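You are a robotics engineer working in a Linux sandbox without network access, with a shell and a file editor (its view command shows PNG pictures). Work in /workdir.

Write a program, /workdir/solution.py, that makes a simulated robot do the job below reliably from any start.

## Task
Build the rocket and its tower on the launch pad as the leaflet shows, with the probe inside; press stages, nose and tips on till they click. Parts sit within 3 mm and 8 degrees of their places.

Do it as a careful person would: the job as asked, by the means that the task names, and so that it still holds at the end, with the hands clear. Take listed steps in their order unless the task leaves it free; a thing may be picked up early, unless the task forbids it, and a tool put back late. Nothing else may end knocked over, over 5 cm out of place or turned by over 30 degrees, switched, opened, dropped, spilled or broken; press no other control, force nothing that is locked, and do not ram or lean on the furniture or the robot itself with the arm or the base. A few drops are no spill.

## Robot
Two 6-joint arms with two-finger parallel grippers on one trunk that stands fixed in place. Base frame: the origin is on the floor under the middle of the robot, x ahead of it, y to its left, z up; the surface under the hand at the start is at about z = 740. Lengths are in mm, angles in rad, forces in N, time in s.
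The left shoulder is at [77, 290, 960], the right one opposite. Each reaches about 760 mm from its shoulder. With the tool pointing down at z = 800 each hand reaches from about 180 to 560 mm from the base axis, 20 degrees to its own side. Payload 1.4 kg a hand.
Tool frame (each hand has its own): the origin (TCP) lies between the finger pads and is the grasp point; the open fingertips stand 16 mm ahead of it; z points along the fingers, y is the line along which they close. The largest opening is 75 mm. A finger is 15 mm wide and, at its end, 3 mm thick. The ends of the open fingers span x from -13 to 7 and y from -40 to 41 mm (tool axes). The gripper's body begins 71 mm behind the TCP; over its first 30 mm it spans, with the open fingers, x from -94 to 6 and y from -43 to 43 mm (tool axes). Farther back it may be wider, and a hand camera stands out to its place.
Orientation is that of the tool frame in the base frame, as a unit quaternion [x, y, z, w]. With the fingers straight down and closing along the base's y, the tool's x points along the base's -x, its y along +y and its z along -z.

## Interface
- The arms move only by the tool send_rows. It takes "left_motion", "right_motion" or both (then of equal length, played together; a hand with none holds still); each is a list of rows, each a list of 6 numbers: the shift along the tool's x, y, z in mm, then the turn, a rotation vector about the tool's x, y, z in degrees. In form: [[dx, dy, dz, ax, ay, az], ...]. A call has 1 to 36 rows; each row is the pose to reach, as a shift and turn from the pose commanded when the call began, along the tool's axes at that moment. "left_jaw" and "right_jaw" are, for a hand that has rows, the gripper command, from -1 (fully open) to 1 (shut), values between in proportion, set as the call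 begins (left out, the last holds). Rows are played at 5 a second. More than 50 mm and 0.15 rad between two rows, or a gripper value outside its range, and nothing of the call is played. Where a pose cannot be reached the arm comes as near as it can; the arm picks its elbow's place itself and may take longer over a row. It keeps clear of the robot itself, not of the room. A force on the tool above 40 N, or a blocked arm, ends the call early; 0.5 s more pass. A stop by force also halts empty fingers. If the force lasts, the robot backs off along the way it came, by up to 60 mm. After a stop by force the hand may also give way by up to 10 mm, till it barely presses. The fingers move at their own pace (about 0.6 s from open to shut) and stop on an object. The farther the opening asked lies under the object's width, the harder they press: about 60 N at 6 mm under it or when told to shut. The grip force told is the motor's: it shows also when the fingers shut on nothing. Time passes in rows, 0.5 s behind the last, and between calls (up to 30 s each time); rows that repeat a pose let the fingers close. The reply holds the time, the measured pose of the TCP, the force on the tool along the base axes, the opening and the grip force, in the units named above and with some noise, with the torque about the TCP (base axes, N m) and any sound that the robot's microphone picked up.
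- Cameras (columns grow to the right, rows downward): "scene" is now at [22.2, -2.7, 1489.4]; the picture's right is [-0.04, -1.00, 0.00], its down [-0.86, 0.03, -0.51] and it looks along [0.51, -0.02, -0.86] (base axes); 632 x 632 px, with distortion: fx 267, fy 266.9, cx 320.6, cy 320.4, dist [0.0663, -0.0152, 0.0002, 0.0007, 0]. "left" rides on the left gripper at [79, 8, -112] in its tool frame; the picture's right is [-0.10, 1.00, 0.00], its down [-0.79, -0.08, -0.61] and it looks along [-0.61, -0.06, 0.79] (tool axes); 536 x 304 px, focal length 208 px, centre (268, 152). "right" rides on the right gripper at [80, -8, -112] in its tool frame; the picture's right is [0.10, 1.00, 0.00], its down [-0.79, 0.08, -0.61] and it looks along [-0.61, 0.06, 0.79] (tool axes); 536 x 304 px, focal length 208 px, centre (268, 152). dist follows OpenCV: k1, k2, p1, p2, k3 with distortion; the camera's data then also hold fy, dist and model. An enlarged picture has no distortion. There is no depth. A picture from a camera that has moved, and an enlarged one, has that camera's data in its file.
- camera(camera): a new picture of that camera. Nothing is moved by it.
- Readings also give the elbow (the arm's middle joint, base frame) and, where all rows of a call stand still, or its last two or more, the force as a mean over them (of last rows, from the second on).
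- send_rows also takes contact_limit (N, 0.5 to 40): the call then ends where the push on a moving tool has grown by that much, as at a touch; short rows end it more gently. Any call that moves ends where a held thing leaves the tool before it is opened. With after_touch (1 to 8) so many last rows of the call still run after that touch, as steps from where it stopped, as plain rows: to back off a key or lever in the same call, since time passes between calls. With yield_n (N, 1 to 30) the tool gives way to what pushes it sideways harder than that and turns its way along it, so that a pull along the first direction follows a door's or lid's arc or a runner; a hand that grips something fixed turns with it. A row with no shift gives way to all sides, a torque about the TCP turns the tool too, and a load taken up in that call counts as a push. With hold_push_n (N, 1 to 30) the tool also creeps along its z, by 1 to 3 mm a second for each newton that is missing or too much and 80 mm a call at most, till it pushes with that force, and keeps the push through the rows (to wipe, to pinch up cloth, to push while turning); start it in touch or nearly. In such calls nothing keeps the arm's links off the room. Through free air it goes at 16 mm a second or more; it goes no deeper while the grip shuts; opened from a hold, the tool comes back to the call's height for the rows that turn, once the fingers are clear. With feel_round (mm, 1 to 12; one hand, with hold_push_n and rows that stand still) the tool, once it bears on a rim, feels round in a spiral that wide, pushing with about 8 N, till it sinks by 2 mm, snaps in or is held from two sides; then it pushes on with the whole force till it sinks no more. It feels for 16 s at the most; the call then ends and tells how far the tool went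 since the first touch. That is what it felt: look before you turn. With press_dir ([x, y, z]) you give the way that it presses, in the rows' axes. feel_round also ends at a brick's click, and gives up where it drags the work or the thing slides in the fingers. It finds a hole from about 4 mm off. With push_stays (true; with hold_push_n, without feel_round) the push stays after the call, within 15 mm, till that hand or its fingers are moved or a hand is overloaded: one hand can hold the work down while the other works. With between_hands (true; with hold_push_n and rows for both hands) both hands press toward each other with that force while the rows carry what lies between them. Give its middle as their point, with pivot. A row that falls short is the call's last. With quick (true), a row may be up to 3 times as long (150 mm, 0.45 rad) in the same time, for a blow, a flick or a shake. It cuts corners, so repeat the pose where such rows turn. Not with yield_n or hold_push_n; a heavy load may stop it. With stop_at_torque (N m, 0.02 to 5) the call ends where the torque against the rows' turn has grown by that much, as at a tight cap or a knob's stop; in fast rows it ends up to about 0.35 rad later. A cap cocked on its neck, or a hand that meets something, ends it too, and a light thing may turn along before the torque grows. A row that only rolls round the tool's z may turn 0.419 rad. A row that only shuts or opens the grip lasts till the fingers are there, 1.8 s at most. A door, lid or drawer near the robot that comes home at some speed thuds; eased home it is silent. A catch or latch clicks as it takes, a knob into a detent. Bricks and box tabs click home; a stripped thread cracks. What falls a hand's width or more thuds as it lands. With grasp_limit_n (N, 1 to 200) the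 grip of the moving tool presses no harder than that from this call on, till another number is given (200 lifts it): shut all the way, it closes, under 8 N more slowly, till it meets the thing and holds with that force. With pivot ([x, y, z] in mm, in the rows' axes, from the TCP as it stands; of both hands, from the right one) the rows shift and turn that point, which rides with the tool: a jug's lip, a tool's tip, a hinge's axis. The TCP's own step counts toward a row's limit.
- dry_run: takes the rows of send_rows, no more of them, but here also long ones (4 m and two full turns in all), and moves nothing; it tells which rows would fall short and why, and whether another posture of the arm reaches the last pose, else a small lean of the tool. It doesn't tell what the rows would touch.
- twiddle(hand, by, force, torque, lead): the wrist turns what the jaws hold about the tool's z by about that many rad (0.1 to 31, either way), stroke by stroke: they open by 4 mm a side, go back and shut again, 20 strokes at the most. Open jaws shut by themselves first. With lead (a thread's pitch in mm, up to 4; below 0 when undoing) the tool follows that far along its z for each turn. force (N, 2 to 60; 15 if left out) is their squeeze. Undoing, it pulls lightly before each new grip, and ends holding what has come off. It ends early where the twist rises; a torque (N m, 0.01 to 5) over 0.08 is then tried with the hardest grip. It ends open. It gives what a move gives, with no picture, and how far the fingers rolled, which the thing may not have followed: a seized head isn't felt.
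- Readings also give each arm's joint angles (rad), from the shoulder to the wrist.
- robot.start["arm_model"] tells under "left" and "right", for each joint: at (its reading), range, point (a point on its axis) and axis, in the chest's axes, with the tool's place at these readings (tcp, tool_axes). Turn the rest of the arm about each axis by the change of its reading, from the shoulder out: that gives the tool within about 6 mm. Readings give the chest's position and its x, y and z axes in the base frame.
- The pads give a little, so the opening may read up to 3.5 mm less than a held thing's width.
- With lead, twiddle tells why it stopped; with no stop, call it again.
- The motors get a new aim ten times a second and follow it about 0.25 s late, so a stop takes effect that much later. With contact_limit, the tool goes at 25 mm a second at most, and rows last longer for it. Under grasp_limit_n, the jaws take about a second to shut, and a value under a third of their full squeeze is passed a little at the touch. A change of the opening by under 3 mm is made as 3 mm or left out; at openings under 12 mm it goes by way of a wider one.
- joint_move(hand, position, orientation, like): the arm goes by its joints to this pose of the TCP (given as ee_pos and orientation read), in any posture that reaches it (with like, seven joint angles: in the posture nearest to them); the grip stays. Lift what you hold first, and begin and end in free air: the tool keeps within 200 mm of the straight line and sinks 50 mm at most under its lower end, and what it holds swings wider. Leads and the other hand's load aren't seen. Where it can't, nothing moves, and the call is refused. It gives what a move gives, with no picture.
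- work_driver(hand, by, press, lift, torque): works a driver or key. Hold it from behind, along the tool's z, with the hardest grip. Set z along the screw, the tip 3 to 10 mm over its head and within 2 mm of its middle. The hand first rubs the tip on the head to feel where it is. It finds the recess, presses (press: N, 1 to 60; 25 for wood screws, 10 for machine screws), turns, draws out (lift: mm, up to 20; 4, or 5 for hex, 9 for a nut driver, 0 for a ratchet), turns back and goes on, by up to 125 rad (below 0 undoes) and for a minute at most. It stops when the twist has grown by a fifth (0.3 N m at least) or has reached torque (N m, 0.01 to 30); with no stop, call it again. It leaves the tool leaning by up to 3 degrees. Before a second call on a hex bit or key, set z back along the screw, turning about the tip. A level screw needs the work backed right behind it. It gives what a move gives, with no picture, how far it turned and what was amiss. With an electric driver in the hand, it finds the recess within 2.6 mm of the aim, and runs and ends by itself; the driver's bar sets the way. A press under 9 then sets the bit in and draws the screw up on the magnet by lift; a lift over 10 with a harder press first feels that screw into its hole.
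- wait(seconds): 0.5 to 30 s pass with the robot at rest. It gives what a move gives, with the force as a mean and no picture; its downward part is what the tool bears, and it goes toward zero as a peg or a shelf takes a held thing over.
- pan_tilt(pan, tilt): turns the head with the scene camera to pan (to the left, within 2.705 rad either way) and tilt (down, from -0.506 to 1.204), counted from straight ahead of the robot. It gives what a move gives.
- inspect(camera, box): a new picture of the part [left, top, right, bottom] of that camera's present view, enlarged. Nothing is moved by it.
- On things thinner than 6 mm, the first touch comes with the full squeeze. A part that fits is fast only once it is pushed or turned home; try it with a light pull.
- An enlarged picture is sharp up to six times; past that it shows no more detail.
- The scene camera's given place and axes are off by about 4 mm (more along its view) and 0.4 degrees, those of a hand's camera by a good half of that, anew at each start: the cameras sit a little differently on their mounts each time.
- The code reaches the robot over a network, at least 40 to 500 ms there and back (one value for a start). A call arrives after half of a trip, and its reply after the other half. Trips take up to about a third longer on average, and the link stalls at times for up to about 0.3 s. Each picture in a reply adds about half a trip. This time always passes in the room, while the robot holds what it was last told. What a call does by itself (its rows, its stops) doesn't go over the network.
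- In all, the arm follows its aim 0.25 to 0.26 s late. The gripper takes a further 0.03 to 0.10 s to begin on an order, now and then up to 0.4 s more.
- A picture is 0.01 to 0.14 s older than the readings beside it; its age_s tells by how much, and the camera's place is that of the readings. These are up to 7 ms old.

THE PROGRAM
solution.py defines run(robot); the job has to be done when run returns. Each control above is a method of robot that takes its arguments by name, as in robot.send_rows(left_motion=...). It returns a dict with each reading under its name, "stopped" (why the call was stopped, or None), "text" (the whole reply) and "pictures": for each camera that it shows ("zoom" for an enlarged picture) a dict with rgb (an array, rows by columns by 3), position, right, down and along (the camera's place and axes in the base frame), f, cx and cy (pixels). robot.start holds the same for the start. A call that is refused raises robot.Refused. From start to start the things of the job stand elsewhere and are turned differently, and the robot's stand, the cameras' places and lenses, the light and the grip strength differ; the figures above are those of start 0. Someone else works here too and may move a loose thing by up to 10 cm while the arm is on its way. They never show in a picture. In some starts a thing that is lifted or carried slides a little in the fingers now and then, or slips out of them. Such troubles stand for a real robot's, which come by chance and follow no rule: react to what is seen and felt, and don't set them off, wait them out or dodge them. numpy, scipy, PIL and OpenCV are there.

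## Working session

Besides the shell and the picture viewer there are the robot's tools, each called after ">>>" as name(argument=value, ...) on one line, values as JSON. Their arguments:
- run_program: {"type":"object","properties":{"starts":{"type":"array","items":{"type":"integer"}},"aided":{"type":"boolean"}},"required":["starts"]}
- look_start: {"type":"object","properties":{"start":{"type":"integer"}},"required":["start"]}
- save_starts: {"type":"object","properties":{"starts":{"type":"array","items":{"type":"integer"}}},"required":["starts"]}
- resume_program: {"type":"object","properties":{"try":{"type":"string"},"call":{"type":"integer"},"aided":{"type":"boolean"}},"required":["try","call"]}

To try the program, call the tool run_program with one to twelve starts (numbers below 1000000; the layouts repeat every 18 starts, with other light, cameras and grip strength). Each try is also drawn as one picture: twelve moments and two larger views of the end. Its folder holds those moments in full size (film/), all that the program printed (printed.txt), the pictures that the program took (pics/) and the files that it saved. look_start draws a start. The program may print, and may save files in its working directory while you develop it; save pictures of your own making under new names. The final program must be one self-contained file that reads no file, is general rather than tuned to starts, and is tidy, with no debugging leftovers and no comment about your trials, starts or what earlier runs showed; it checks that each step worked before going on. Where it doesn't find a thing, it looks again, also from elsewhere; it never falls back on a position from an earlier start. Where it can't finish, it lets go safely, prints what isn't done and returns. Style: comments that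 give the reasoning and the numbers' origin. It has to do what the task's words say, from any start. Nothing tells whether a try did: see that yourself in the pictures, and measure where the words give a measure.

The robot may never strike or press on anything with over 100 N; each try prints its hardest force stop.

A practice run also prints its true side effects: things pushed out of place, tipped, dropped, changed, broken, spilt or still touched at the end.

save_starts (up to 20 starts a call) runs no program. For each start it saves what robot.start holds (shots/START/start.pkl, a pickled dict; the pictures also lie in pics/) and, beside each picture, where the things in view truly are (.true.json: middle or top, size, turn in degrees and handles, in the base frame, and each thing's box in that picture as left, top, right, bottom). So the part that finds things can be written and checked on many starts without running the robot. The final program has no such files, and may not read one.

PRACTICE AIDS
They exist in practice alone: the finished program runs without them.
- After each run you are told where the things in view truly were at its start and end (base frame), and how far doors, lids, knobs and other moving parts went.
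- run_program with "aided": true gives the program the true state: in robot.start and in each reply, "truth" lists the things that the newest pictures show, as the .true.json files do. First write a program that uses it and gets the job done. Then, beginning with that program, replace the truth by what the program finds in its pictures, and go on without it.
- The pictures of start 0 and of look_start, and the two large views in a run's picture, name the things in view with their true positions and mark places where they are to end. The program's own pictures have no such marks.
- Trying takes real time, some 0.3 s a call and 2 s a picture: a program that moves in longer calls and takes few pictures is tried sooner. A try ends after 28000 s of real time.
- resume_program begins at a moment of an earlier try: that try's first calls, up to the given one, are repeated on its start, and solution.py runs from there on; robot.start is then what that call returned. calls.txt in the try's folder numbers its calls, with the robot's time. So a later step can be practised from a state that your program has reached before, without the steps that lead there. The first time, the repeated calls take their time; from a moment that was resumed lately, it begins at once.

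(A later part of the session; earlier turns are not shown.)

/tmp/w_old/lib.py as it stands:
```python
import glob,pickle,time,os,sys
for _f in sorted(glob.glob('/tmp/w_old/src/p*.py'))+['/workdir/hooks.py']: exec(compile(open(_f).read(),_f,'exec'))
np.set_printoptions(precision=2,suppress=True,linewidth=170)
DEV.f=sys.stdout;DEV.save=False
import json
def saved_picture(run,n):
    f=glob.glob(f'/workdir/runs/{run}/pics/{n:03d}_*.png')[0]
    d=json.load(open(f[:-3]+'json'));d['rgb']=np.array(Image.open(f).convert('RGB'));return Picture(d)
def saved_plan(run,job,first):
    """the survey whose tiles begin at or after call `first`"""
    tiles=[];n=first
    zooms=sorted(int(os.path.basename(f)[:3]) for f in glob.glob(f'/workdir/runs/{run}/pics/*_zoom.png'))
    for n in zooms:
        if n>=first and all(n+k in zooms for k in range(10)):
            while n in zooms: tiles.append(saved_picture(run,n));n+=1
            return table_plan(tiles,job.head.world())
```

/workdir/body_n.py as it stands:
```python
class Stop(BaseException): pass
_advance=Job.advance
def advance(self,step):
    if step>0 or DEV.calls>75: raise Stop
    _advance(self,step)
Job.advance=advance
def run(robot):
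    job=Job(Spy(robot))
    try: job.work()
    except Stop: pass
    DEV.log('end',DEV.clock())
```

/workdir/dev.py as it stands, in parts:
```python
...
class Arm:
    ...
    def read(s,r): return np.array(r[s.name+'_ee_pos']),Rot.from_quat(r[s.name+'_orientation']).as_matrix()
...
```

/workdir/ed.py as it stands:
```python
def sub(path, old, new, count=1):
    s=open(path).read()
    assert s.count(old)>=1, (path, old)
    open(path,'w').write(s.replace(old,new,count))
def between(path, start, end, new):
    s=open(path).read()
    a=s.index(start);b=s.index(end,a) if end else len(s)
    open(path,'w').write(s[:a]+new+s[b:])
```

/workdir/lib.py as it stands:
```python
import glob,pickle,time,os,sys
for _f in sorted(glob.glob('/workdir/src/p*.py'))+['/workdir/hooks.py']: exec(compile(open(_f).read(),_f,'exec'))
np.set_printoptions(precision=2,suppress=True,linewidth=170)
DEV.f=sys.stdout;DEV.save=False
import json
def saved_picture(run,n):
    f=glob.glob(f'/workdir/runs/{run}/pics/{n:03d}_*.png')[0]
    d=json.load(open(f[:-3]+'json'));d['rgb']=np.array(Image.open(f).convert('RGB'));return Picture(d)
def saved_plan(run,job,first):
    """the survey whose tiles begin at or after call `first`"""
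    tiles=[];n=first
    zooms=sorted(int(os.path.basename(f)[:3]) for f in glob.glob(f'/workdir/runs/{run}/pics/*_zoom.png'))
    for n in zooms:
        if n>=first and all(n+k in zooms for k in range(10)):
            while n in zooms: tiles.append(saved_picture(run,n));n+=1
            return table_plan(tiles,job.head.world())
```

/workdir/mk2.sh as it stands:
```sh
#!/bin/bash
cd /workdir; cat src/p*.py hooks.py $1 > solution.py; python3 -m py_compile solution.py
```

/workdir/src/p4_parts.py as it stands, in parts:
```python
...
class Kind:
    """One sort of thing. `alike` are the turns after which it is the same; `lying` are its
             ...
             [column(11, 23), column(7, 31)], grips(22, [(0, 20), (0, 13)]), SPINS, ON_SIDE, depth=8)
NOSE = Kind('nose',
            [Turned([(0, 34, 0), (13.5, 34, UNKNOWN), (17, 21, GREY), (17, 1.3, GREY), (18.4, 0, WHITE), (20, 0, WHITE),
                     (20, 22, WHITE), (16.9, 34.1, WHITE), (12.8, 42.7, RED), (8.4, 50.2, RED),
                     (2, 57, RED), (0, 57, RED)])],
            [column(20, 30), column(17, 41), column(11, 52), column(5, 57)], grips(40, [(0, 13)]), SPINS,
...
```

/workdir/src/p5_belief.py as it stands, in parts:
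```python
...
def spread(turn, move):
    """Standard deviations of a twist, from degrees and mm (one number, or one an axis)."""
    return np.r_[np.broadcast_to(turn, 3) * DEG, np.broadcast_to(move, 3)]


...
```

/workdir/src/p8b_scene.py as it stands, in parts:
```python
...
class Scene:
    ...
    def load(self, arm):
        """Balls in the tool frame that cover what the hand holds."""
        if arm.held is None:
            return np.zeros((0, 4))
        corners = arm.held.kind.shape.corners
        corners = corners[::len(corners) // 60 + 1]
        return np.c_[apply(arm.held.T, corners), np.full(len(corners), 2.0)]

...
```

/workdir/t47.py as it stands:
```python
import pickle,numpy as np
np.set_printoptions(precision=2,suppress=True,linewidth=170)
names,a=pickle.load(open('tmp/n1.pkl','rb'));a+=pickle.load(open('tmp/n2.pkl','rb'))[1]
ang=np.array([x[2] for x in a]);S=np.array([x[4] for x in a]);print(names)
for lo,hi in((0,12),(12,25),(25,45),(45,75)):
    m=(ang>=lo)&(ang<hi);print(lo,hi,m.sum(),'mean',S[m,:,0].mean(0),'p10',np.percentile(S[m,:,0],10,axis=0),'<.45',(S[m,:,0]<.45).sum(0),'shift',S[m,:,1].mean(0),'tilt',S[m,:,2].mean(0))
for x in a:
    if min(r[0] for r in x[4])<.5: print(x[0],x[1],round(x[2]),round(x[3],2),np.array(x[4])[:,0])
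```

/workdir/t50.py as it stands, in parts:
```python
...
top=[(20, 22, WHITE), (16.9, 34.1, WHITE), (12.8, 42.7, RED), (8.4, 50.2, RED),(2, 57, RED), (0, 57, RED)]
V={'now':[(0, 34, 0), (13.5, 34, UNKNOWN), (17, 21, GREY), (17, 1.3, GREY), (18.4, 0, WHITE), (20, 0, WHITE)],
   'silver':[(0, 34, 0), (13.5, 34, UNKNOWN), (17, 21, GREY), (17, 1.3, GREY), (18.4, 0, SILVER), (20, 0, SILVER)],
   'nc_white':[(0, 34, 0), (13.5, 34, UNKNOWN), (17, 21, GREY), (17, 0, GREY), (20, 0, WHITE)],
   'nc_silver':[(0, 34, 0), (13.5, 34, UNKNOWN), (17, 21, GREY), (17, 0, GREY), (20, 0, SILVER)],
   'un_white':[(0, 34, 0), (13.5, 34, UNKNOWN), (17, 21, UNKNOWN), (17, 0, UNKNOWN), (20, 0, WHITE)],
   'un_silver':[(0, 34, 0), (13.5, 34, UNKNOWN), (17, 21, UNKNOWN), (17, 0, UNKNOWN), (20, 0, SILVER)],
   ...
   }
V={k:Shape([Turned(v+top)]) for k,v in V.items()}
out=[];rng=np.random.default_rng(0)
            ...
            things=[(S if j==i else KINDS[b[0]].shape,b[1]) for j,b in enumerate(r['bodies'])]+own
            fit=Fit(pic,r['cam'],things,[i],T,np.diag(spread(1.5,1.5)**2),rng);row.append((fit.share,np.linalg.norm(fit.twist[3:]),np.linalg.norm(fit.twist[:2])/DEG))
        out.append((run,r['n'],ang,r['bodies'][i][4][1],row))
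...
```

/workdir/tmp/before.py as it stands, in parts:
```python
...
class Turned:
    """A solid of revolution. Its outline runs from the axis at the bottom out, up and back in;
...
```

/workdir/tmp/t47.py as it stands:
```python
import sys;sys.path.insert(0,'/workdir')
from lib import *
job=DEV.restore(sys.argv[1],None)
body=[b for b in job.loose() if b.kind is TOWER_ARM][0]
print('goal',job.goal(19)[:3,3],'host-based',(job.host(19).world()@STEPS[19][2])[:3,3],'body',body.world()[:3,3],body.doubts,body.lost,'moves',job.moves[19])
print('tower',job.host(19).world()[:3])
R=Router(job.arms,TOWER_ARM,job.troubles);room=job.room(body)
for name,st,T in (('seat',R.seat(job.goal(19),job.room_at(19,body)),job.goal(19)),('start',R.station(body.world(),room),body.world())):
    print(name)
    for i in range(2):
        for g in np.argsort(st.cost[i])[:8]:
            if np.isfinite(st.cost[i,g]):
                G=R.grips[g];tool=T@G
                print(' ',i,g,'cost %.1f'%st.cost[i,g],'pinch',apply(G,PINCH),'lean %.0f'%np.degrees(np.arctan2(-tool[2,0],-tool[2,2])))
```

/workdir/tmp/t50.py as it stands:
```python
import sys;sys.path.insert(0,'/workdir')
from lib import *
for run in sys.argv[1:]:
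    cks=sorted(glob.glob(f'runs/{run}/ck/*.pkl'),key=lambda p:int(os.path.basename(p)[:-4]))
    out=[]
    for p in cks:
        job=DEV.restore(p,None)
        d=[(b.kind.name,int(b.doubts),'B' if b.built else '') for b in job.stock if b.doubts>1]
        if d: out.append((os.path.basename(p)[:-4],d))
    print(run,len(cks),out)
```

```bash
cd /workdir && export OMP_NUM_THREADS=1 OPENBLAS_NUM_THREADS=1; (timeout 560 python3 t50.py tmp/n1.pkl runs/060_* runs/064_* & timeout 560 python3 t50.py tmp/n2.pkl runs/062_* ; wait); python3 t47.py
```

```text
['now', 'silver', 'nc_white', 'nc_silver', 'un_white', 'un_silver', 'un_grey']
0 12 12 mean [0.34 0.35 0.38 0.36 0.59 0.61 0.59] p10 [0.18 0.18 0.18 0.18 0.25 0.24 0.22] <.45 [11  9  8  8  6  5  6] shift [1.5  1.62 1.17 1.22 1.1  1.12 1.12] tilt [0.12 0.16 0.09 0.09 0.09 0.09 0.11]
12 25 13 mean [0.7  0.66 0.7  0.66 0.75 0.71 0.67] p10 [0.56 0.49 0.53 0.53 0.58 0.49 0.44] <.45 [1 1 1 1 1 1 2] shift [0.78 0.85 0.78 0.8  0.92 1.   1.11] tilt [0.18 0.17 0.29 0.26 0.3  0.32 0.2 ]
25 45 2 mean [0.83 0.84 0.82 0.89 0.8  0.78 0.79] p10 [0.71 0.72 0.68 0.81 0.65 0.68 0.76] <.45 [0 0 0 0 0 0 0] shift [1.14 1.04 0.62 0.57 0.44 0.24 0.32] tilt [0.19 0.39 0.05 0.06 0.23 0.31 0.25]/workdir/t47.py:6: RuntimeWarning: Mean of empty slice.
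  m=(ang>=lo)&(ang<hi);print(lo,hi,m.sum(),'mean',S[m,:,0].mean(0),'p10',np.percentile(S[m,:,0],10,axis=0),'<.45',(S[m,:,0]<.45).sum(0),'shift',S[m,:,1].mean(0),'tilt',S[m,:,2].mean(0))
numpy/_core/_methods.py:136: RuntimeWarning: invalid value encountered in divide
  ret = um.true_divide(
Traceback (most recent call last):
  File "/workdir/t47.py", line 6, in <module>
    m=(ang>=lo)&(ang<hi);print(lo,hi,m.sum(),'mean',S[m,:,0].mean(0),'p10',np.percentile(S[m,:,0],10,axis=0),'<.45',(S[m,:,0]<.45).sum(0),'shift',S[m,:,1].mean(0),'tilt',S[m,:,2].mean(0))
                                                                           ~~~~~~~~~~~~~^^^^^^^^^^^^^^^^^^^^
IndexError: index -1 is out of bounds for axis 0 with size 0
```

```bash
cd /workdir && python3 - <<'E'
import pickle,numpy as np
np.set_printoptions(precision=2,suppress=True,linewidth=170)
names,a=pickle.load(open('tmp/n1.pkl','rb'));a+=pickle.load(open('tmp/n2.pkl','rb'))[1]
print(names)
for x in a: print(x[0],x[1],round(x[2]),round(x[3],2),np.array(x[4])[:,0],np.array(x[4])[:,1])
E
grep -n "class Fit" -A95 src/p5_belief.py
```

```text
['now', 'silver', 'nc_white', 'nc_silver', 'un_white', 'un_silver', 'un_grey']
runs/064_start125 8 16 0.87 [0.88 0.88 0.91 0.95 0.98 0.98 0.98] [0.48 0.44 0.15 0.15 0.22 0.22 0.24]
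runs/064_start125 9 4 0.19 [0.2  0.18 0.18 0.17 0.99 0.99 1.  ] [2.13 2.14 2.79 2.84 0.6  0.6  0.59]
runs/064_start125 10 19 0.9 [0.93 0.95 0.9  0.97 1.   0.98 0.98] [0.24 0.19 0.07 0.26 0.21 0.23 0.18]
runs/064_start125 11 20 0.9 [0.91 0.94 0.96 0.94 0.98 0.98 1.  ] [0.1  0.14 0.12 0.06 0.23 0.24 0.21]
runs/064_start125 12 7 0.6 [0.15 0.6  0.61 0.58 0.97 0.96 1.  ] [1.85 0.22 0.15 0.06 0.65 0.68 0.72]
runs/064_start125 13 3 0.12 [0.24 0.18 0.16 0.18 0.89 0.91 0.94] [3.09 2.9  3.45 3.46 1.25 1.25 1.28]
runs/064_start125 15 4 0.49 [0.45 0.43 0.81 0.83 0.84 0.85 0.89] [0.91 0.77 0.76 0.9  0.99 0.96 0.94]
runs/064_start125 16 4 0.78 [0.78 0.8  0.57 0.46 0.95 0.97 0.99] [0.27 0.58 0.27 0.87 0.6  0.6  0.62]
runs/064_start125 17 20 0.61 [0.59 0.54 0.77 0.56 0.97 0.98 0.52] [0.01 0.02 1.48 1.29 1.22 1.56 0.66]
runs/064_start143 8 13 0.43 [0.61 0.5  0.59 0.52 0.57 0.48 0.43] [2.04 1.85 1.9  1.87 1.47 1.41 1.73]
runs/064_start143 9 13 0.25 [0.32 0.31 0.27 0.33 0.25 0.32 0.38] [3.25 3.06 2.73 2.86 2.33 2.55 2.92]
runs/064_start143 10 29 0.96 [0.98 0.99 1.   0.99 1.   0.91 0.82] [0.71 0.51 0.78 0.8  0.75 0.33 0.3 ]
runs/064_start143 11 15 0.61 [0.77 0.64 0.76 0.61 0.6  0.53 0.65] [1.21 1.06 0.82 0.41 0.58 0.71 0.92]
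runs/064_start143 12 6 0.3 [0.34 0.22 0.25 0.23 0.25 0.24 0.28] [1.15 1.86 0.62 0.69 1.   1.01 0.96]
runs/064_start143 13 17 0.6 [0.67 0.63 0.63 0.57 0.62 0.49 0.67] [0.64 0.89 0.31 0.33 0.79 1.05 1.23]
runs/064_start143 14 15 0.76 [0.76 0.71 0.84 0.66 0.78 0.76 0.65] [0.37 0.53 0.28 0.34 0.76 0.81 1.59]
runs/064_start143 15 5 0.23 [0.33 0.26 0.24 0.24 0.28 0.32 0.22] [1.73 1.7  0.38 0.36 1.68 1.53 1.67]
runs/064_start143 16 19 0.62 [0.65 0.63 0.62 0.59 0.6  0.63 0.67] [0.41 0.66 0.42 0.48 1.14 1.28 1.41]
runs/064_start143 17 18 0.55 [0.55 0.49 0.51 0.56 0.61 0.56 0.63] [0.55 1.03 0.2  0.44 1.21 1.48 1.57]
runs/064_start143 18 7 0.18 [0.18 0.27 0.23 0.22 0.16 0.28 0.18] [1.33 1.78 1.4  1.39 0.97 1.53 1.17]
runs/064_start143 19 26 0.53 [0.68 0.69 0.65 0.79 0.61 0.65 0.75] [1.57 1.57 0.45 0.33 0.14 0.15 0.33]
runs/064_start143 20 15 0.68 [0.72 0.71 0.68 0.64 0.74 0.61 0.62] [0.24 0.58 0.32 0.32 0.67 0.46 1.39]
runs/064_start143 21 5 0.31 [0.22 0.18 0.22 0.23 0.28 0.24 0.23] [0.46 2.04 0.62 0.7  1.78 1.78 1.78]
runs/064_start143 22 5 0.36 [0.3  0.24 0.27 0.25 0.26 0.3  0.35] [2.06 1.92 1.4  1.09 1.7  1.7  1.48]
runs/064_start143 24 4 0.53 [0.43 0.44 0.62 0.62 0.75 0.76 0.75] [1.52 1.49 0.76 0.74 0.65 0.57 0.89]
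runs/064_start143 25 4 0.38 [0.4  0.45 0.42 0.33 0.45 0.47 0.28] [1.56 2.01 1.46 1.59 1.36 1.27 1.39]
runs/064_start143 26 15 0.87 [0.76 0.65 0.66 0.61 0.99 0.95 0.46] [0.67 0.66 1.27 1.66 1.08 1.03 0.43]
96:class Fit:
97-    """Moves some things as one, by a twist in the frame `pivot`, till their edges lie on those in
98-    a picture. `prior` is the twist's covariance. `share` is the part of the edges that is met,
99-    each counting as clearly as it would show; in `plain_share` all count alike."""
100-
101-    FEWEST = 12     # edge points under which a picture tells nothing
102-
103-    def __init__(self, picture, camera, things, moving, pivot, prior, rng):
104-        self.picture, self.camera, self.things, self.moving, self.pivot = picture, camera, things, moving, pivot
105-        self.twist, self.information = np.zeros(6), np.zeros((6, 6))
106-        self.share = self.plain_share = self.count = 0
107-        values, vectors = np.linalg.eigh(prior)
108-        self.root = vectors * np.sqrt(np.maximum(values, 1e-14))    # twist = root @ (unit normal numbers)
109-        self.normal_twist = np.zeros(6)
110-        edges = self.edges(3.0)
111-        if edges is not None and self.blur(edges) > 1.5:
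112-            self.search(rng)
113-            edges = self.edges(3.0)
114-        if edges is not None:
115-            self.refine(edges)
116-
117-    def poses(self):
118-        M = self.pivot @ small_pose(self.twist) @ inverse(self.pivot)
119-        return [M @ T if i in self.moving else T for i, (_, T) in enumerate(self.things)]
120-
121-    def edges(self, spacing):
122-        things = [(shape, T) for (shape, _), T in zip(self.things, self.poses())]
123-        edges = Edges(self.picture, self.camera, things, self.moving, spacing)
124-        return edges if len(edges.pixel) >= self.FEWEST * 3 / spacing else None
125-
126-    def slopes(self, edges):
127-        return edges.jacobian() @ adjoint(inverse(self.camera) @ self.pivot) @ self.root
128-
129-    def blur(self, edges):
130-        """How far (px) the edges may be off."""
131-        return np.sqrt((self.slopes(edges) ** 2).sum(1).mean())
132-
133-    def search(self, rng):
134-        """Draws poses from the prior, then ever closer round the best ones."""
135-        edges = self.edges(5.0)
136-        if edges is None:
137-            return
138-        edges.keep(rng.permutation(len(edges.pixel))[:160])
139-        local = apply(inverse(self.pivot) @ self.camera, edges.seen)
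140-        to_camera = inverse(self.camera) @ self.pivot
141-        blur, scale, best = self.blur(edges), 1.3, np.zeros((1, 6))
142-        while True:
143-            draws = np.vstack([best, best[rng.integers(len(best), size=900)] + scale * rng.standard_normal((900, 6))])
144-            twists = draws @ self.root.T
145-            moved = local @ Rotation.from_rotvec(twists[:, :3]).as_matrix().transpose(0, 2, 1) + twists[:, None, 3:]
146-            pixels = self.picture.pixels(apply(to_camera, moved)).transpose(1, 0, 2)
147-            score = edges.score(pixels, max(1.0, 0.3 * scale * blur)) - 0.004 * (draws ** 2).sum(1)
148-            best = draws[np.argsort(-score)[:12]]
149-            if scale * blur < 2.5:
150-                break
151-            scale *= 0.5
152-        self.normal_twist = best[0]
153-        self.twist = self.root @ self.normal_twist
154-
155-    def refine(self, edges):
156-        for reach in (4, 3, 2, 2):
157-            edges.place(self.camera, self.poses())
158-            offset, strength = edges.match(reach)
159-            noise = max(0.45, reach / 4)
160-            # Neighbouring points share their errors: four of them count as one.
161-            weight = strength * (strength > 0.1) / (1 + (offset / noise) ** 2) ** 2 / noise ** 2 / 4
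162-            J = edges.jacobian() @ adjoint(inverse(self.camera) @ self.pivot)
163-            # Blur swells or shrinks a whole outline by half a pixel: a thin part's width says nothing of its distance.
164-            swell = weight * edges.outward
165-            weighted = J.T * weight - np.outer(J.T @ swell, swell) / (swell @ edges.outward + 1 / 0.5 ** 2)
166-            self.information = weighted @ J
167-            self.pull = weighted @ offset + self.information @ self.twist
168-            self.normal_twist = np.linalg.solve(np.eye(6) + self.root.T @ self.information @ self.root,
169-                                                self.root.T @ self.pull)
170-            self.twist = self.root @ self.normal_twist
171-        met = (strength > self.picture.faintest) & (np.abs(offset) < 1.3)
172-        self.share, self.plain_share, self.count = np.average(met, weights=edges.clear), met.mean(), len(met)
173-        self.surprise = np.linalg.norm(self.normal_twist)
174-
175-    def measurement(self, floor):
176-        """Information and pull, allowing for an error of `floor` in the shape itself."""
177-        damping = np.linalg.inv(np.eye(6) + self.information * floor ** 2)
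178-        return damping @ self.information, damping @ self.pull
179-
180-
```

```bash
cd /workdir && python3 - <<'E'
s=open('t50.py').read()
a=s.index("V={'now'");b=s.index("V={k:Shape")
s=s[:a]+"""V={'now':[(0, 34, 0), (13.5, 34, UNKNOWN), (17, 21, GREY), (17, 1.3, GREY), (18.4, 0, WHITE), (20, 0, WHITE)],
   'ch_unk':[(0, 34, 0), (13.5, 34, UNKNOWN), (17, 21, GREY), (17, 1.3, GREY), (18.4, 0, UNKNOWN), (20, 0, WHITE)],
   'un_white':[(0, 34, 0), (13.5, 34, UNKNOWN), (17, 21, UNKNOWN), (17, 0, UNKNOWN), (20, 0, WHITE)],
   }
"""+s[b:].replace("spread(1.5,1.5)","spread(1.5,4)")
open('t50.py','w').write(s)
E
export OMP_NUM_THREADS=1 OPENBLAS_NUM_THREADS=1; (timeout 560 python3 t50.py tmp/n1.pkl runs/064_start125 & timeout 560 python3 t50.py tmp/n2.pkl runs/064_start143 ; wait); python3 - <<'E'
import pickle,numpy as np
np.set_printoptions(precision=2,suppress=True,linewidth=170)
names,a=pickle.load(open('tmp/n1.pkl','rb'));a+=pickle.load(open('tmp/n2.pkl','rb'))[1]
print(names)
for x in a: print(x[0],x[1],round(x[2]),round(x[3],2),np.array(x[4])[:,0],np.array(x[4])[:,1])
E
```

```text
['now', 'ch_unk', 'un_white']
runs/064_start125 8 16 0.87 [0.89 1.   0.98] [0.85 0.29 0.32]
runs/064_start125 9 4 0.19 [0.23 0.99 0.99] [2.63 0.65 0.65]
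runs/064_start125 10 19 0.9 [0.9  0.94 1.  ] [0.39 0.59 0.51]
runs/064_start125 11 20 0.9 [0.88 0.96 0.98] [0.22 0.58 0.6 ]
runs/064_start125 12 7 0.6 [0.61 0.99 0.99] [0.43 0.95 0.95]
runs/064_start125 13 3 0.12 [0.22 0.89 0.88] [4.1  1.27 1.27]
runs/064_start125 15 4 0.49 [0.42 0.95 0.84] [0.94 1.45 1.46]
runs/064_start125 16 4 0.78 [0.8  0.96 0.97] [0.32 0.71 0.71]
runs/064_start125 17 20 0.61 [0.6 1.  1. ] [0.01 1.9  1.91]
runs/064_start143 8 13 0.43 [0.8  0.54 0.78] [3.97 2.29 2.9 ]
runs/064_start143 9 13 0.25 [0.76 0.98 0.97] [9.73 8.66 8.7 ]
runs/064_start143 10 29 0.96 [0.99 1.   1.  ] [1.63 1.21 1.23]
runs/064_start143 11 15 0.61 [0.88 0.66 0.72] [2.73 1.87 1.83]
runs/064_start143 12 6 0.3 [0.33 0.49 0.56] [4.08 3.6  3.62]
runs/064_start143 13 17 0.6 [0.78 0.87 0.77] [2.61 2.51 2.08]
runs/064_start143 14 15 0.76 [0.82 0.96 0.82] [1.36 3.06 2.43]
runs/064_start143 15 5 0.23 [0.26 0.56 0.57] [3.68 3.64 4.16]
runs/064_start143 16 19 0.62 [0.88 0.94 0.96] [3.01 2.68 3.26]
runs/064_start143 17 18 0.55 [0.76 0.61 0.76] [2.   1.99 2.34]
runs/064_start143 18 7 0.18 [0.33 0.76 0.77] [4.39 5.51 5.46]
runs/064_start143 19 26 0.53 [0.93 1.   0.76] [5.66 2.09 1.55]
runs/064_start143 20 15 0.68 [0.92 0.98 1.  ] [4.2  2.87 2.98]
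runs/064_start143 21 5 0.31 [0.2  0.58 0.52] [6.24 3.54 3.21]
runs/064_start143 22 5 0.36 [0.22 0.49 0.31] [4.47 3.61 2.03]
runs/064_start143 24 4 0.53 [0.42 0.81 0.89] [3.56 1.52 1.66]
runs/064_start143 25 4 0.38 [0.89 0.86 0.86] [5.55 4.26 4.26]
runs/064_start143 26 15 0.87 [0.69 0.99 0.99] [0.74 1.35 1.36]
```

```bash
cd /workdir && cat > tmp/e.py <<'E'
from ed import sub
sub('src/p4_parts.py',"""NOSE = Kind('nose',
            [Turned([(0, 34, 0), (13.5, 34, UNKNOWN), (17, 21, GREY), (17, 1.3, GREY), (18.4, 0, WHITE), (20, 0, WHITE),
                     (20, 22, WHITE), (16.9, 34.1, WHITE), (12.8, 42.7, RED), (8.4, 50.2, RED),
                     (2, 57, RED), (0, 57, RED)])],""","""# Seen end-on, the chamfer inside its rim hardly shows, and its ring could be taken for the rim's: it is left out.
NOSE = Kind('nose',
            [Turned([(0, 34, 0), (13.5, 34, UNKNOWN), (17, 21, GREY), (17, 1.3, GREY), (18.4, 0, UNKNOWN),
                     (20, 0, WHITE), (20, 22, WHITE), (16.9, 34.1, WHITE), (12.8, 42.7, RED), (8.4, 50.2, RED),
                     (2, 57, RED), (0, 57, RED)])],""")
E
PYTHONPATH=. python3 tmp/e.py; sed -n 150,204p src/p4_parts.py; ./mk2.sh body_n.py
```

```text
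            [box((-25.3, 26.3), (-72, 72), (0, RACK_TOP), GREY)]
            + [box((-11.4, 22.5), (y + 2.7 * s, y + 6.4 * s), (RACK_TOP, 16), GREY)
               for y in RACK_ROWS for s in (-1, 1)],
            [column(0, RACK_TOP, half=(26, 72))] + [column(0, 16, 5.5, y, (17, 6.4)) for y in RACK_ROWS])
TAIL = Kind('tail', tail_solids(), [column(24, 60), column(13, 68)],
            grips(48, [(0, 38)], (25, 35, 45, 55, 65)), QUARTERS, [rot(1, 90 * DEG) @ rot(2, 45 * DEG)], depth=13.6,
            makeshift=side_grips(68, 34, 24, [(0, 24)], 45), fallen=ON_HEAD)
FIN = Kind('fin',
           [box((0, 5.9), (-4, 4), (0, 39), RED),
            Block([(x, y, z) for x, z in ((5.9, 0), (46, 0), (46, 13), (11, 39), (5.9, 39))
                   for y in (-2.05, 2.05)], RED)],
           [column(0, 39, 3, 0, (3, 4))]
           + [column(0, top, x, 0, (5, 2)) for x, top in ((11, 39), (21, 35), (31, 28), (41, 20))],
           grips(4.1, [(22, 23), (28, 22), (33, 21.5)], (0, 180)),
           lying=[rot(0, 90 * side * DEG) @ rot(2, -2.8 * side * DEG) for side in (1, -1)], depth=40,
           # Lying flat, it offers only its edges: the ends of its thick root, or the root's back and the blade's tip.
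           makeshift=side_grips(39, 19.5, 4, [(3, 0)], 30) + side_grips(46, 6.5, 3, [(23, 0)], 15, (90, 270)),
           fallen=[rot(1, -90 * DEG)])
BOOSTER = Kind('booster',
               [Turned([(0, 0, 0), (10.9, 0, BLACK), (11, 18.8, BLACK), (12, 18.8, BLUE), (12, 53.9, BLUE),
                        (12, 59.1, WHITE), (12, 66, BLUE)] + stud(7.5, 66, 74, BLUE))],
               [column(12, 66), column(7.5, 74)], grips(24, [(0, 46), (0, 56)]), SPINS, ON_SIDE, depth=18)
TIP = Kind('tip',
           [Turned([(0, 0, 0), (12, 0, RED), (12, 8, RED), (10.5, 14.4, RED), (7.9, 20, RED), (3.9, 25, RED),
                    (1.3, 28.2, RED), (0, 28.2, RED)])],
           [column(12, 14), column(9.5, 21), column(5, 29)], grips(24, [(0, 11.5)]), SPINS, [rot(1, 108 * DEG)],
           depth=8, clicks=True, makeshift=grips(24, [(0, 16.5), (0, 20)]))
LOWER_TANK = Kind('lower tank',
                  [Turned([(0, 0, 0), (24, 0, WHITE), (24, 30, WHITE), (24, 35, RED), (24, 37, WHITE),
                           (24, 42, RED), (24, 46, WHITE)] + stud(14.9, 46, 55, WHITE))],
                  [column(24, 46), column(15, 55)], grips(48, [(0, 22), (0, 32)]), SPINS, ON_SIDE,
                  depth=8.5, clicks=True, makeshift=side_grips(55, 27.5, 24, [(0, 24)], 0), fallen=ON_HEAD)
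COLLAR = Kind('collar',
              [Turned([(0, 9, 0), (15.2, 9, BLACK), (15.2, 0, BLACK), (24, 0, BLACK), (24, 8, BLACK), (20, 22, BLACK)]
                      + stud(8.9, 22, 31, BLACK))],
              [column(24, 14), column(22, 22), column(9, 31)], grips(48, [(0, 11.5)]), SPINS, [rot(1, 142 * DEG)],
              depth=9, clicks=True, fallen=ON_HEAD + [rot(1, 106 * DEG)])
UPPER_TANK = Kind('upper tank',
                  [Turned([(0, 0, 0), (20, 0, BLUE), (20, 19.9, BLUE), (20, 25.1, WHITE), (20, 30, BLUE)]
                          + stud(16.5, 30, 38, BLUE)[:3]
                          + [(12.4, 38, BLUE), (11.4, 37, BLUE), (11.4, 30, BLUE), (0, 30, BLUE)])],
                  [column(20, 30), column(16.6, 38)], grips(40, [(0, 15)]), SPINS, ON_SIDE, depth=9, clicks=True,
                  fallen=ON_HEAD)
PROBE = Kind('probe',
             [Turned([(0, 0, 0), (11, 0, GOLD), (11, 11.45, GOLD), (11, 16.5, NAVY), (11, 21.5, GOLD),
                      (3.5, 25.5, GLINT), (6.9, 29.5, GLINT), (7, 30.7, SILVER), (0, 30.7, SILVER)])],
             [column(11, 23), column(7, 31)], grips(22, [(0, 20), (0, 13)]), SPINS, ON_SIDE, depth=8)
# Seen end-on, the chamfer inside its rim hardly shows, and its ring could be taken for the rim's: it is left out.
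NOSE = Kind('nose',
            [Turned([(0, 34, 0), (13.5, 34, UNKNOWN), (17, 21, GREY), (17, 1.3, GREY), (18.4, 0, UNKNOWN),
                     (20, 0, WHITE), (20, 22, WHITE), (16.9, 34.1, WHITE), (12.8, 42.7, RED), (8.4, 50.2, RED),
                     (2, 57, RED), (0, 57, RED)])],
            [column(20, 30), column(17, 41), column(11, 52), column(5, 57)], grips(40, [(0, 13)]), SPINS,
            [rot(1, 104.5 * DEG), rot(1, 114 * DEG)], depth=8, clicks=True)
TOWER = Kind('tower',
```

>>> run_program(starts=[143,125,144,126,108], aided=true)

```text
start 143: the program ran to its end; ended at 188 s after 81 calls; force stops 0; side effects: none; picture: runs/065_start143/film.png
truly, at the start (base frame, mm): rocket tail middle [491.0, 234.0, 774.0], turned -70.0 degrees; rocket fin middle [417.0, 113.0, 766.0], turned 2.0 degrees; rocket fin middle [419.0, 77.0, 766.0], turned 2.0 degrees; rocket fin middle [420.0, 41.0, 766.0], turned 2.0 degrees; rocket fin middle [421.0, 5.0, 766.0], turned 2.0 degrees; space probe middle [609.0, 323.0, 755.0], turned -19.0 degrees; side booster middle [361.0, 233.0, 777.0], turned -9.0 degrees; side booster middle [646.0, -273.0, 777.0], turned -26.0 degrees; side booster middle [379.0, -79.0, 777.0], turned -31.0 degrees; side booster middle [732.0, -44.0, 777.0], turned 90.0 degrees; launch tower middle [580.0, 207.0, 817.0], turned -114.0 degrees; tower arm middle [551.0, -124.0, 746.0], turned 155.0 degrees; lower tank middle [482.0, 458.0, 767.0], turned 15.0 degrees; tapered collar middle [351.0, 435.0, 755.0], turned -102.0 degrees; upper tank middle [399.0, 323.0, 759.0], turned -117.0 degrees; nose cone middle [687.0, 202.0, 758.0], turned 16.0 degrees
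truly, at the end (base frame, mm): rocket tail middle [560.0, 31.0, 787.0], turned -90.0 degrees; rocket fin middle [417.0, 113.0, 766.0], turned 2.0 degrees; rocket fin middle [419.0, 77.0, 766.0], turned 2.0 degrees; rocket fin middle [420.0, 41.0, 766.0], turned 2.0 degrees; rocket fin middle [421.0, 5.0, 766.0], turned 2.0 degrees; side booster middle [361.0, 233.0, 777.0], turned -9.0 degrees; side booster middle [646.0, -273.0, 777.0], turned -26.0 degrees; side booster middle [379.0, -79.0, 777.0], turned -31.0 degrees; side booster middle [732.0, -44.0, 777.0], turned 90.0 degrees; launch tower middle [580.0, 207.0, 817.0], turned -114.0 degrees; tower arm middle [551.0, -124.0, 746.0], turned 155.0 degrees; lower tank middle [482.0, 458.0, 767.0], turned 15.0 degrees; tapered collar middle [351.0, 435.0, 755.0], turned -102.0 degrees; nose cone middle [350.0, -177.0, 758.0], turned -91.0 degrees; booster tip middle [443.0, -237.0, 754.0], turned -28.0 degrees; booster tip middle [447.0, -100.0, 754.0], turned -119.0 degrees

start 125: the program ran to its end; ended at 181 s after 87 calls; force stops 0; side effects: none; picture: runs/065_start125/film.png
truly, at the start (base frame, mm): rocket tail middle [491.0, 234.0, 774.0], turned -70.0 degrees; rocket fin middle [417.0, 113.0, 766.0], turned 2.0 degrees; rocket fin middle [419.0, 77.0, 766.0], turned 2.0 degrees; rocket fin middle [420.0, 41.0, 766.0], turned 2.0 degrees; rocket fin middle [421.0, 5.0, 766.0], turned 2.0 degrees; space probe middle [609.0, 323.0, 755.0], turned -19.0 degrees; side booster middle [361.0, 233.0, 777.0], turned -9.0 degrees; side booster middle [646.0, -273.0, 777.0], turned -26.0 degrees; side booster middle [379.0, -79.0, 777.0], turned -31.0 degrees; side booster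 middle [732.0, -44.0, 777.0], turned 90.0 degrees; launch tower middle [580.0, 207.0, 817.0], turned -114.0 degrees; tower arm middle [551.0, -124.0, 746.0], turned 155.0 degrees; lower tank middle [482.0, 458.0, 767.0], turned 15.0 degrees; tapered collar middle [351.0, 435.0, 755.0], turned -102.0 degrees; upper tank middle [399.0, 323.0, 759.0], turned -117.0 degrees; nose cone middle [687.0, 202.0, 758.0], turned 16.0 degrees
truly, at the end (base frame, mm): rocket tail middle [560.0, 31.0, 787.0], turned -90.0 degrees; rocket fin middle [417.0, 113.0, 766.0], turned 2.0 degrees; rocket fin middle [419.0, 77.0, 766.0], turned 2.0 degrees; rocket fin middle [420.0, 41.0, 766.0], turned 2.0 degrees; rocket fin middle [421.0, 5.0, 766.0], turned 2.0 degrees; side booster middle [361.0, 233.0, 777.0], turned -9.0 degrees; side booster middle [646.0, -273.0, 777.0], turned -26.0 degrees; side booster middle [379.0, -79.0, 777.0], turned -31.0 degrees; side booster middle [732.0, -44.0, 777.0], turned 90.0 degrees; launch tower middle [580.0, 207.0, 817.0], turned -114.0 degrees; tower arm middle [551.0, -124.0, 746.0], turned 155.0 degrees; lower tank middle [482.0, 458.0, 767.0], turned 15.0 degrees; tapered collar middle [351.0, 435.0, 755.0], turned -102.0 degrees; nose cone middle [351.0, -183.0, 758.0], turned -91.0 degrees; booster tip middle [443.0, -237.0, 754.0], turned -28.0 degrees; booster tip middle [447.0, -100.0, 754.0], turned -119.0 degrees

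start 144: the program ran to its end; ended at 192 s after 83 calls; force stops 0; side effects: none; picture: runs/065_start144/film.png
truly, at the start (base frame, mm): rocket tail middle [321.0, 264.0, 774.0], turned -50.0 degrees; rocket fin middle [381.0, 17.0, 766.0], turned -15.0 degrees; rocket fin middle [372.0, -18.0, 766.0], turned -15.0 degrees; rocket fin middle [363.0, -53.0, 766.0], turned -15.0 degrees; rocket fin middle [354.0, -88.0, 766.0], turned -15.0 degrees; space probe middle [571.0, 192.0, 755.0], turned 36.0 degrees; side booster middle [638.0, -51.0, 777.0], turned 109.0 degrees; side booster middle [394.0, -323.0, 777.0], turned -126.0 degrees; side booster middle [360.0, -242.0, 777.0], turned 161.0 degrees; side booster middle [346.0, -148.0, 777.0], turned -145.0 degrees; launch tower middle [558.0, 149.0, 817.0], turned -85.0 degrees; tower arm middle [683.0, 4.0, 746.0], turned 11.0 degrees; lower tank middle [483.0, 416.0, 767.0], turned 57.0 degrees; tapered collar middle [440.0, 100.0, 755.0], turned -103.0 degrees; upper tank middle [342.0, 87.0, 759.0], turned -152.0 degrees; nose cone middle [682.0, 130.0, 758.0], turned -60.0 degrees
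truly, at the end (base frame, mm): rocket tail middle [321.0, 264.0, 774.0], turned -50.0 degrees; rocket fin middle [381.0, 17.0, 766.0], turned -15.0 degrees; space probe middle [571.0, 192.0, 755.0], turned 36.0 degrees; side booster middle [591.0, -456.0, 777.0], turned 78.0 degrees; side booster middle [394.0, -323.0, 777.0], turned -126.0 degrees; launch tower middle [467.0, 241.0, 817.0], turned -105.0 degrees; tower arm middle [411.0, 198.0, 746.0], turned 31.0 degrees; lower tank middle [483.0, 416.0, 767.0], turned 57.0 degrees; tapered collar middle [440.0, 100.0, 755.0], turned -103.0 degrees; upper tank middle [342.0, 87.0, 759.0], turned -152.0 degrees; nose cone middle [682.0, 130.0, 758.0], turned -60.0 degrees; booster tip middle [447.0, -381.0, 754.0], turned 110.0 degrees; booster tip middle [629.0, -215.0, 754.0], turned 14.0 degrees; booster tip middle [528.0, -337.0, 754.0], turned 76.0 degrees; booster tip middle [452.0, -476.0, 754.0], turned 162.0 degrees; fin holder middle [369.0, -36.0, 747.0], turned -105.0 degrees

start 126: the program ran to its end; ended at 170 s after 76 calls; force stops 0; side effects: rocket arm is still touched; picture: runs/065_start126/film.png
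truly, at the start (base frame, mm): rocket tail middle [321.0, 264.0, 774.0], turned -50.0 degrees; rocket fin middle [381.0, 17.0, 766.0], turned -15.0 degrees; rocket fin middle [372.0, -18.0, 766.0], turned -15.0 degrees; rocket fin middle [363.0, -53.0, 766.0], turned -15.0 degrees; rocket fin middle [354.0, -88.0, 766.0], turned -15.0 degrees; space probe middle [571.0, 192.0, 755.0], turned 36.0 degrees; side booster middle [638.0, -51.0, 777.0], turned 109.0 degrees; side booster middle [394.0, -323.0, 777.0], turned -126.0 degrees; side booster middle [360.0, -242.0, 777.0], turned 161.0 degrees; side booster middle [346.0, -148.0, 777.0], turned -145.0 degrees; launch tower middle [558.0, 149.0, 817.0], turned -85.0 degrees; tower arm middle [683.0, 4.0, 746.0], turned 11.0 degrees; lower tank middle [483.0, 416.0, 767.0], turned 57.0 degrees; tapered collar middle [440.0, 100.0, 755.0], turned -103.0 degrees; upper tank middle [342.0, 87.0, 759.0], turned -152.0 degrees; nose cone middle [682.0, 130.0, 758.0], turned -60.0 degrees
truly, at the end (base frame, mm): rocket tail middle [321.0, 264.0, 774.0], turned -50.0 degrees; rocket fin middle [381.0, 17.0, 766.0], turned -15.0 degrees; rocket fin middle [372.0, -18.0, 766.0], turned -15.0 degrees; rocket fin middle [363.0, -53.0, 766.0], turned -15.0 degrees; rocket fin middle [354.0, -88.0, 766.0], turned -15.0 degrees; space probe middle [571.0, 192.0, 755.0], turned 36.0 degrees; side booster middle [592.0, -440.0, 777.0], turned 79.0 degrees; side booster middle [394.0, -323.0, 777.0], turned -126.0 degrees; side booster middle [346.0, -148.0, 777.0], turned -145.0 degrees; launch tower middle [457.0, 239.0, 817.0], turned -105.0 degrees; tower arm middle [683.0, 4.0, 774.0], turned 10.0 degrees; lower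 tank middle [483.0, 416.0, 767.0], turned 57.0 degrees; tapered collar middle [440.0, 100.0, 755.0], turned -103.0 degrees; upper tank middle [342.0, 87.0, 759.0], turned -152.0 degrees; nose cone middle [682.0, 130.0, 758.0], turned -60.0 degrees; booster tip middle [447.0, -381.0, 754.0], turned 110.0 degrees

start 108: the program ran to its end; ended at 208 s after 81 calls; force stops 0; side effects: rocket arm is still touched; picture: runs/065_start108/film.png
truly, at the start (base frame, mm): rocket tail middle [321.0, 264.0, 774.0], turned -50.0 degrees; rocket fin middle [381.0, 17.0, 766.0], turned -15.0 degrees; rocket fin middle [372.0, -18.0, 766.0], turned -15.0 degrees; rocket fin middle [363.0, -53.0, 766.0], turned -15.0 degrees; rocket fin middle [354.0, -88.0, 766.0], turned -15.0 degrees; space probe middle [571.0, 192.0, 755.0], turned 36.0 degrees; side booster middle [638.0, -51.0, 777.0], turned 109.0 degrees; side booster middle [394.0, -323.0, 777.0], turned -126.0 degrees; side booster middle [360.0, -242.0, 777.0], turned 161.0 degrees; side booster middle [346.0, -148.0, 777.0], turned -145.0 degrees; launch tower middle [558.0, 149.0, 817.0], turned -85.0 degrees; tower arm middle [683.0, 4.0, 746.0], turned 11.0 degrees; lower tank middle [483.0, 416.0, 767.0], turned 57.0 degrees; tapered collar middle [440.0, 100.0, 755.0], turned -103.0 degrees; upper tank middle [342.0, 87.0, 759.0], turned -152.0 degrees; nose cone middle [682.0, 130.0, 758.0], turned -60.0 degrees
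truly, at the end (base frame, mm): rocket tail middle [321.0, 264.0, 774.0], turned -50.0 degrees; rocket fin middle [381.0, 17.0, 766.0], turned -15.0 degrees; rocket fin middle [372.0, -18.0, 766.0], turned -15.0 degrees; rocket fin middle [363.0, -53.0, 766.0], turned -15.0 degrees; rocket fin middle [354.0, -88.0, 766.0], turned -15.0 degrees; space probe middle [571.0, 192.0, 755.0], turned 36.0 degrees; side booster middle [594.0, -444.0, 777.0], turned 79.0 degrees; side booster middle [346.0, -148.0, 777.0], turned -145.0 degrees; launch tower middle [445.0, 244.0, 817.0], turned -105.0 degrees; tower arm middle [682.0, 3.0, 771.0], turned 12.0 degrees; lower tank middle [483.0, 416.0, 767.0], turned 57.0 degrees; tapered collar middle [440.0, 100.0, 755.0], turned -103.0 degrees; upper tank middle [342.0, 87.0, 759.0], turned -152.0 degrees; nose cone middle [682.0, 130.0, 758.0], turned -60.0 degrees; booster tip middle [447.0, -381.0, 754.0], turned 110.0 degrees; booster tip middle [629.0, -215.0, 754.0], turned 14.0 degrees
```

```bash
cd /workdir && for r in 065_start143 065_start125; do echo $r; grep "==\|!!\|nosee\|lifted" runs/$r/log.txt | cut -c1-150 | sed -n 6,22p; done; sed -i 's/DEV.calls>75/DEV.calls>220/' body_n.py; ./mk2.sh body_n.py
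```

```text
065_start143
== step 0 pick nose left cost 19.83 lean 45 at [664. 186. 768.] table short 0.0 t 114 call 27
      pic 8 nosee:50/0.44/0.7 tower:58/0.48/1.9
      pic 9 nosee:107/0.98/2.3
      pic 10 nosee:49/0.93/0.2 tower:120/0.51/0.8
      pic 11 nosee:79/0.84/0.6
      pic 12 nosee:75/0.89/0.7
  lifted True [-0.03 -0.24 -0.02  0.38 -0.43 -0.05] 39.0
== step 0 deliver nose left cost 15.38 lean 45 at [ 335. -165.  768.] table short 0.0 t 142 call 42
      pic 13 padd:42/0.59/1.7 boosr:141/0.38/1.2 boosr:62/0.74/0.2 boosr:39/0.77/0.2 towem:37/0.12/0.0 nosee:39/0.87/0.1
      pic 14 nosee:74/0.92/0.4
      pic 15 nosee:105/0.98/0.9
== step 0 pick tail left cost 0.27 lean 30 at [482. 232. 786.] seat short 0 t 172 call 53
  lifted True [ 0.44 -0.19 -0.2  -0.03  0.23  0.8 ] 47.2
== step 0 deliver tail left cost 0.22 lean 29 at [552.  33. 798.] seat short 0 t 184 call 61
065_start125
== step 0 pick nose left cost 20.24 lean 46 at [673. 193. 768.] table short 0.0 t 105 call 27
      pic 8 nosee:51/0.95/0.7 tower:26/0.96/1.2
      pic 9 nosee:79/0.96/0.7
      pic 10 nosee:74/0.82/1.3
  lifted True [-0.09 -0.09 -0.05  0.13 -1.01  0.07] 39.3
== step 0 deliver nose left cost 15.42 lean 45 at [ 335. -165.  768.] table short 0.0 t 131 call 42
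      pic 11 boosr:134/0.92/1.0 boosr:59/0.85/0.2 boosr:31/0.97/0.3 tipp:15/0.93/0.2 tipp:12/1.00/0.2 towem:88/0.76/0.3 nosee:38/0.95/0.1
      pic 12 nosee:75/0.93/0.7
      pic 13 nosee:103/0.98/1.2
== step 0 pick tail left cost 0.26 lean 30 at [483. 239. 786.] seat short 0 t 159 call 53
  lifted True [ 0.16 -0.21 -0.12  0.19 -0.54  0.09] 47.1
== step 0 deliver tail left cost 0.18 lean 30 at [555.  37. 797.] seat short 0 t 173 call 63
```

>>> run_program(starts=[144,126,108], aided=true)

```text
start 144: the program ran to its end; ended at 256 s after 116 calls; force stops 0; side effects: none; picture: runs/066_start144/film.png
truly, at the start (base frame, mm): rocket tail middle [321.0, 264.0, 774.0], turned -50.0 degrees; rocket fin middle [381.0, 17.0, 766.0], turned -15.0 degrees; rocket fin middle [372.0, -18.0, 766.0], turned -15.0 degrees; rocket fin middle [363.0, -53.0, 766.0], turned -15.0 degrees; rocket fin middle [354.0, -88.0, 766.0], turned -15.0 degrees; space probe middle [571.0, 192.0, 755.0], turned 36.0 degrees; side booster middle [638.0, -51.0, 777.0], turned 109.0 degrees; side booster middle [394.0, -323.0, 777.0], turned -126.0 degrees; side booster middle [360.0, -242.0, 777.0], turned 161.0 degrees; side booster middle [346.0, -148.0, 777.0], turned -145.0 degrees; launch tower middle [558.0, 149.0, 817.0], turned -85.0 degrees; tower arm middle [683.0, 4.0, 746.0], turned 11.0 degrees; lower tank middle [483.0, 416.0, 767.0], turned 57.0 degrees; tapered collar middle [440.0, 100.0, 755.0], turned -103.0 degrees; upper tank middle [342.0, 87.0, 759.0], turned -152.0 degrees; nose cone middle [682.0, 130.0, 758.0], turned -60.0 degrees
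truly, at the end (base frame, mm): rocket tail middle [510.0, -69.0, 787.0], turned 0.0 degrees; rocket fin middle [381.0, 17.0, 766.0], turned -15.0 degrees; rocket fin middle [372.0, -18.0, 766.0], turned -15.0 degrees; rocket fin middle [363.0, -53.0, 766.0], turned -15.0 degrees; rocket fin middle [354.0, -88.0, 766.0], turned -15.0 degrees; side booster middle [589.0, -456.0, 777.0], turned 78.0 degrees; side booster middle [394.0, -323.0, 777.0], turned -126.0 degrees; side booster middle [360.0, -242.0, 777.0], turned 161.0 degrees; side booster middle [346.0, -148.0, 777.0], turned -145.0 degrees; lower tank middle [483.0, 416.0, 767.0], turned 57.0 degrees; tapered collar middle [440.0, 100.0, 755.0], turned -103.0 degrees; upper tank middle [342.0, 87.0, 759.0], turned -152.0 degrees; nose cone middle [682.0, 130.0, 758.0], turned -60.0 degrees; booster tip middle [447.0, -381.0, 754.0], turned 110.0 degrees; booster tip middle [629.0, -215.0, 754.0], turned 14.0 degrees; booster tip middle [528.0, -337.0, 754.0], turned 76.0 degrees

start 126: the program ran to its end; ended at 264 s after 132 calls; force stops 0; side effects: none; picture: runs/066_start126/film.png
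truly, at the start (base frame, mm): rocket tail middle [321.0, 264.0, 774.0], turned -50.0 degrees; rocket fin middle [381.0, 17.0, 766.0], turned -15.0 degrees; rocket fin middle [372.0, -18.0, 766.0], turned -15.0 degrees; rocket fin middle [363.0, -53.0, 766.0], turned -15.0 degrees; rocket fin middle [354.0, -88.0, 766.0], turned -15.0 degrees; space probe middle [571.0, 192.0, 755.0], turned 36.0 degrees; side booster middle [638.0, -51.0, 777.0], turned 109.0 degrees; side booster middle [394.0, -323.0, 777.0], turned -126.0 degrees; side booster middle [360.0, -242.0, 777.0], turned 161.0 degrees; side booster middle [346.0, -148.0, 777.0], turned -145.0 degrees; launch tower middle [558.0, 149.0, 817.0], turned -85.0 degrees; tower arm middle [683.0, 4.0, 746.0], turned 11.0 degrees; lower tank middle [483.0, 416.0, 767.0], turned 57.0 degrees; tapered collar middle [440.0, 100.0, 755.0], turned -103.0 degrees; upper tank middle [342.0, 87.0, 759.0], turned -152.0 degrees; nose cone middle [682.0, 130.0, 758.0], turned -60.0 degrees
truly, at the end (base frame, mm): rocket tail middle [510.0, -69.0, 787.0], turned 0.0 degrees; rocket fin middle [381.0, 17.0, 766.0], turned -15.0 degrees; rocket fin middle [372.0, -18.0, 766.0], turned -15.0 degrees; rocket fin middle [363.0, -53.0, 766.0], turned -15.0 degrees; rocket fin middle [354.0, -88.0, 766.0], turned -15.0 degrees; side booster middle [590.0, -442.0, 777.0], turned 79.0 degrees; side booster middle [394.0, -323.0, 777.0], turned -126.0 degrees; side booster middle [360.0, -242.0, 777.0], turned 161.0 degrees; side booster middle [346.0, -148.0, 777.0], turned -145.0 degrees; lower tank middle [483.0, 416.0, 767.0], turned 57.0 degrees; tapered collar middle [440.0, 100.0, 755.0], turned -103.0 degrees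; upper tank middle [342.0, 87.0, 759.0], turned -152.0 degrees; nose cone middle [682.0, 130.0, 758.0], turned -60.0 degrees; booster tip middle [447.0, -381.0, 754.0], turned 110.0 degrees; booster tip middle [629.0, -215.0, 754.0], turned 14.0 degrees; booster tip middle [528.0, -337.0, 754.0], turned 76.0 degrees
Setback: the tail has slid in the fingers

start 108: the program ran to its end; ended at 301 s after 126 calls; force stops 0; side effects: none; picture: runs/066_start108/film.png
truly, at the start (base frame, mm): rocket tail middle [321.0, 264.0, 774.0], turned -50.0 degrees; rocket fin middle [381.0, 17.0, 766.0], turned -15.0 degrees; rocket fin middle [372.0, -18.0, 766.0], turned -15.0 degrees; rocket fin middle [363.0, -53.0, 766.0], turned -15.0 degrees; rocket fin middle [354.0, -88.0, 766.0], turned -15.0 degrees; space probe middle [571.0, 192.0, 755.0], turned 36.0 degrees; side booster middle [638.0, -51.0, 777.0], turned 109.0 degrees; side booster middle [394.0, -323.0, 777.0], turned -126.0 degrees; side booster middle [360.0, -242.0, 777.0], turned 161.0 degrees; side booster middle [346.0, -148.0, 777.0], turned -145.0 degrees; launch tower middle [558.0, 149.0, 817.0], turned -85.0 degrees; tower arm middle [683.0, 4.0, 746.0], turned 11.0 degrees; lower tank middle [483.0, 416.0, 767.0], turned 57.0 degrees; tapered collar middle [440.0, 100.0, 755.0], turned -103.0 degrees; upper tank middle [342.0, 87.0, 759.0], turned -152.0 degrees; nose cone middle [682.0, 130.0, 758.0], turned -60.0 degrees
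truly, at the end (base frame, mm): rocket tail middle [510.0, -69.0, 787.0], turned 0.0 degrees; rocket fin middle [381.0, 17.0, 766.0], turned -15.0 degrees; rocket fin middle [372.0, -18.0, 766.0], turned -15.0 degrees; rocket fin middle [363.0, -53.0, 766.0], turned -15.0 degrees; rocket fin middle [354.0, -88.0, 766.0], turned -15.0 degrees; side booster middle [593.0, -442.0, 777.0], turned 78.0 degrees; side booster middle [394.0, -323.0, 777.0], turned -126.0 degrees; side booster middle [360.0, -242.0, 777.0], turned 161.0 degrees; side booster middle [346.0, -148.0, 777.0], turned -145.0 degrees; lower tank middle [483.0, 416.0, 767.0], turned 57.0 degrees; tapered collar middle [440.0, 100.0, 755.0], turned -103.0 degrees; upper tank middle [342.0, 87.0, 759.0], turned -152.0 degrees; nose cone middle [682.0, 130.0, 758.0], turned -60.0 degrees; booster tip middle [447.0, -381.0, 754.0], turned 110.0 degrees; booster tip middle [629.0, -215.0, 754.0], turned 14.0 degrees; booster tip middle [528.0, -337.0, 754.0], turned 76.0 degrees
```

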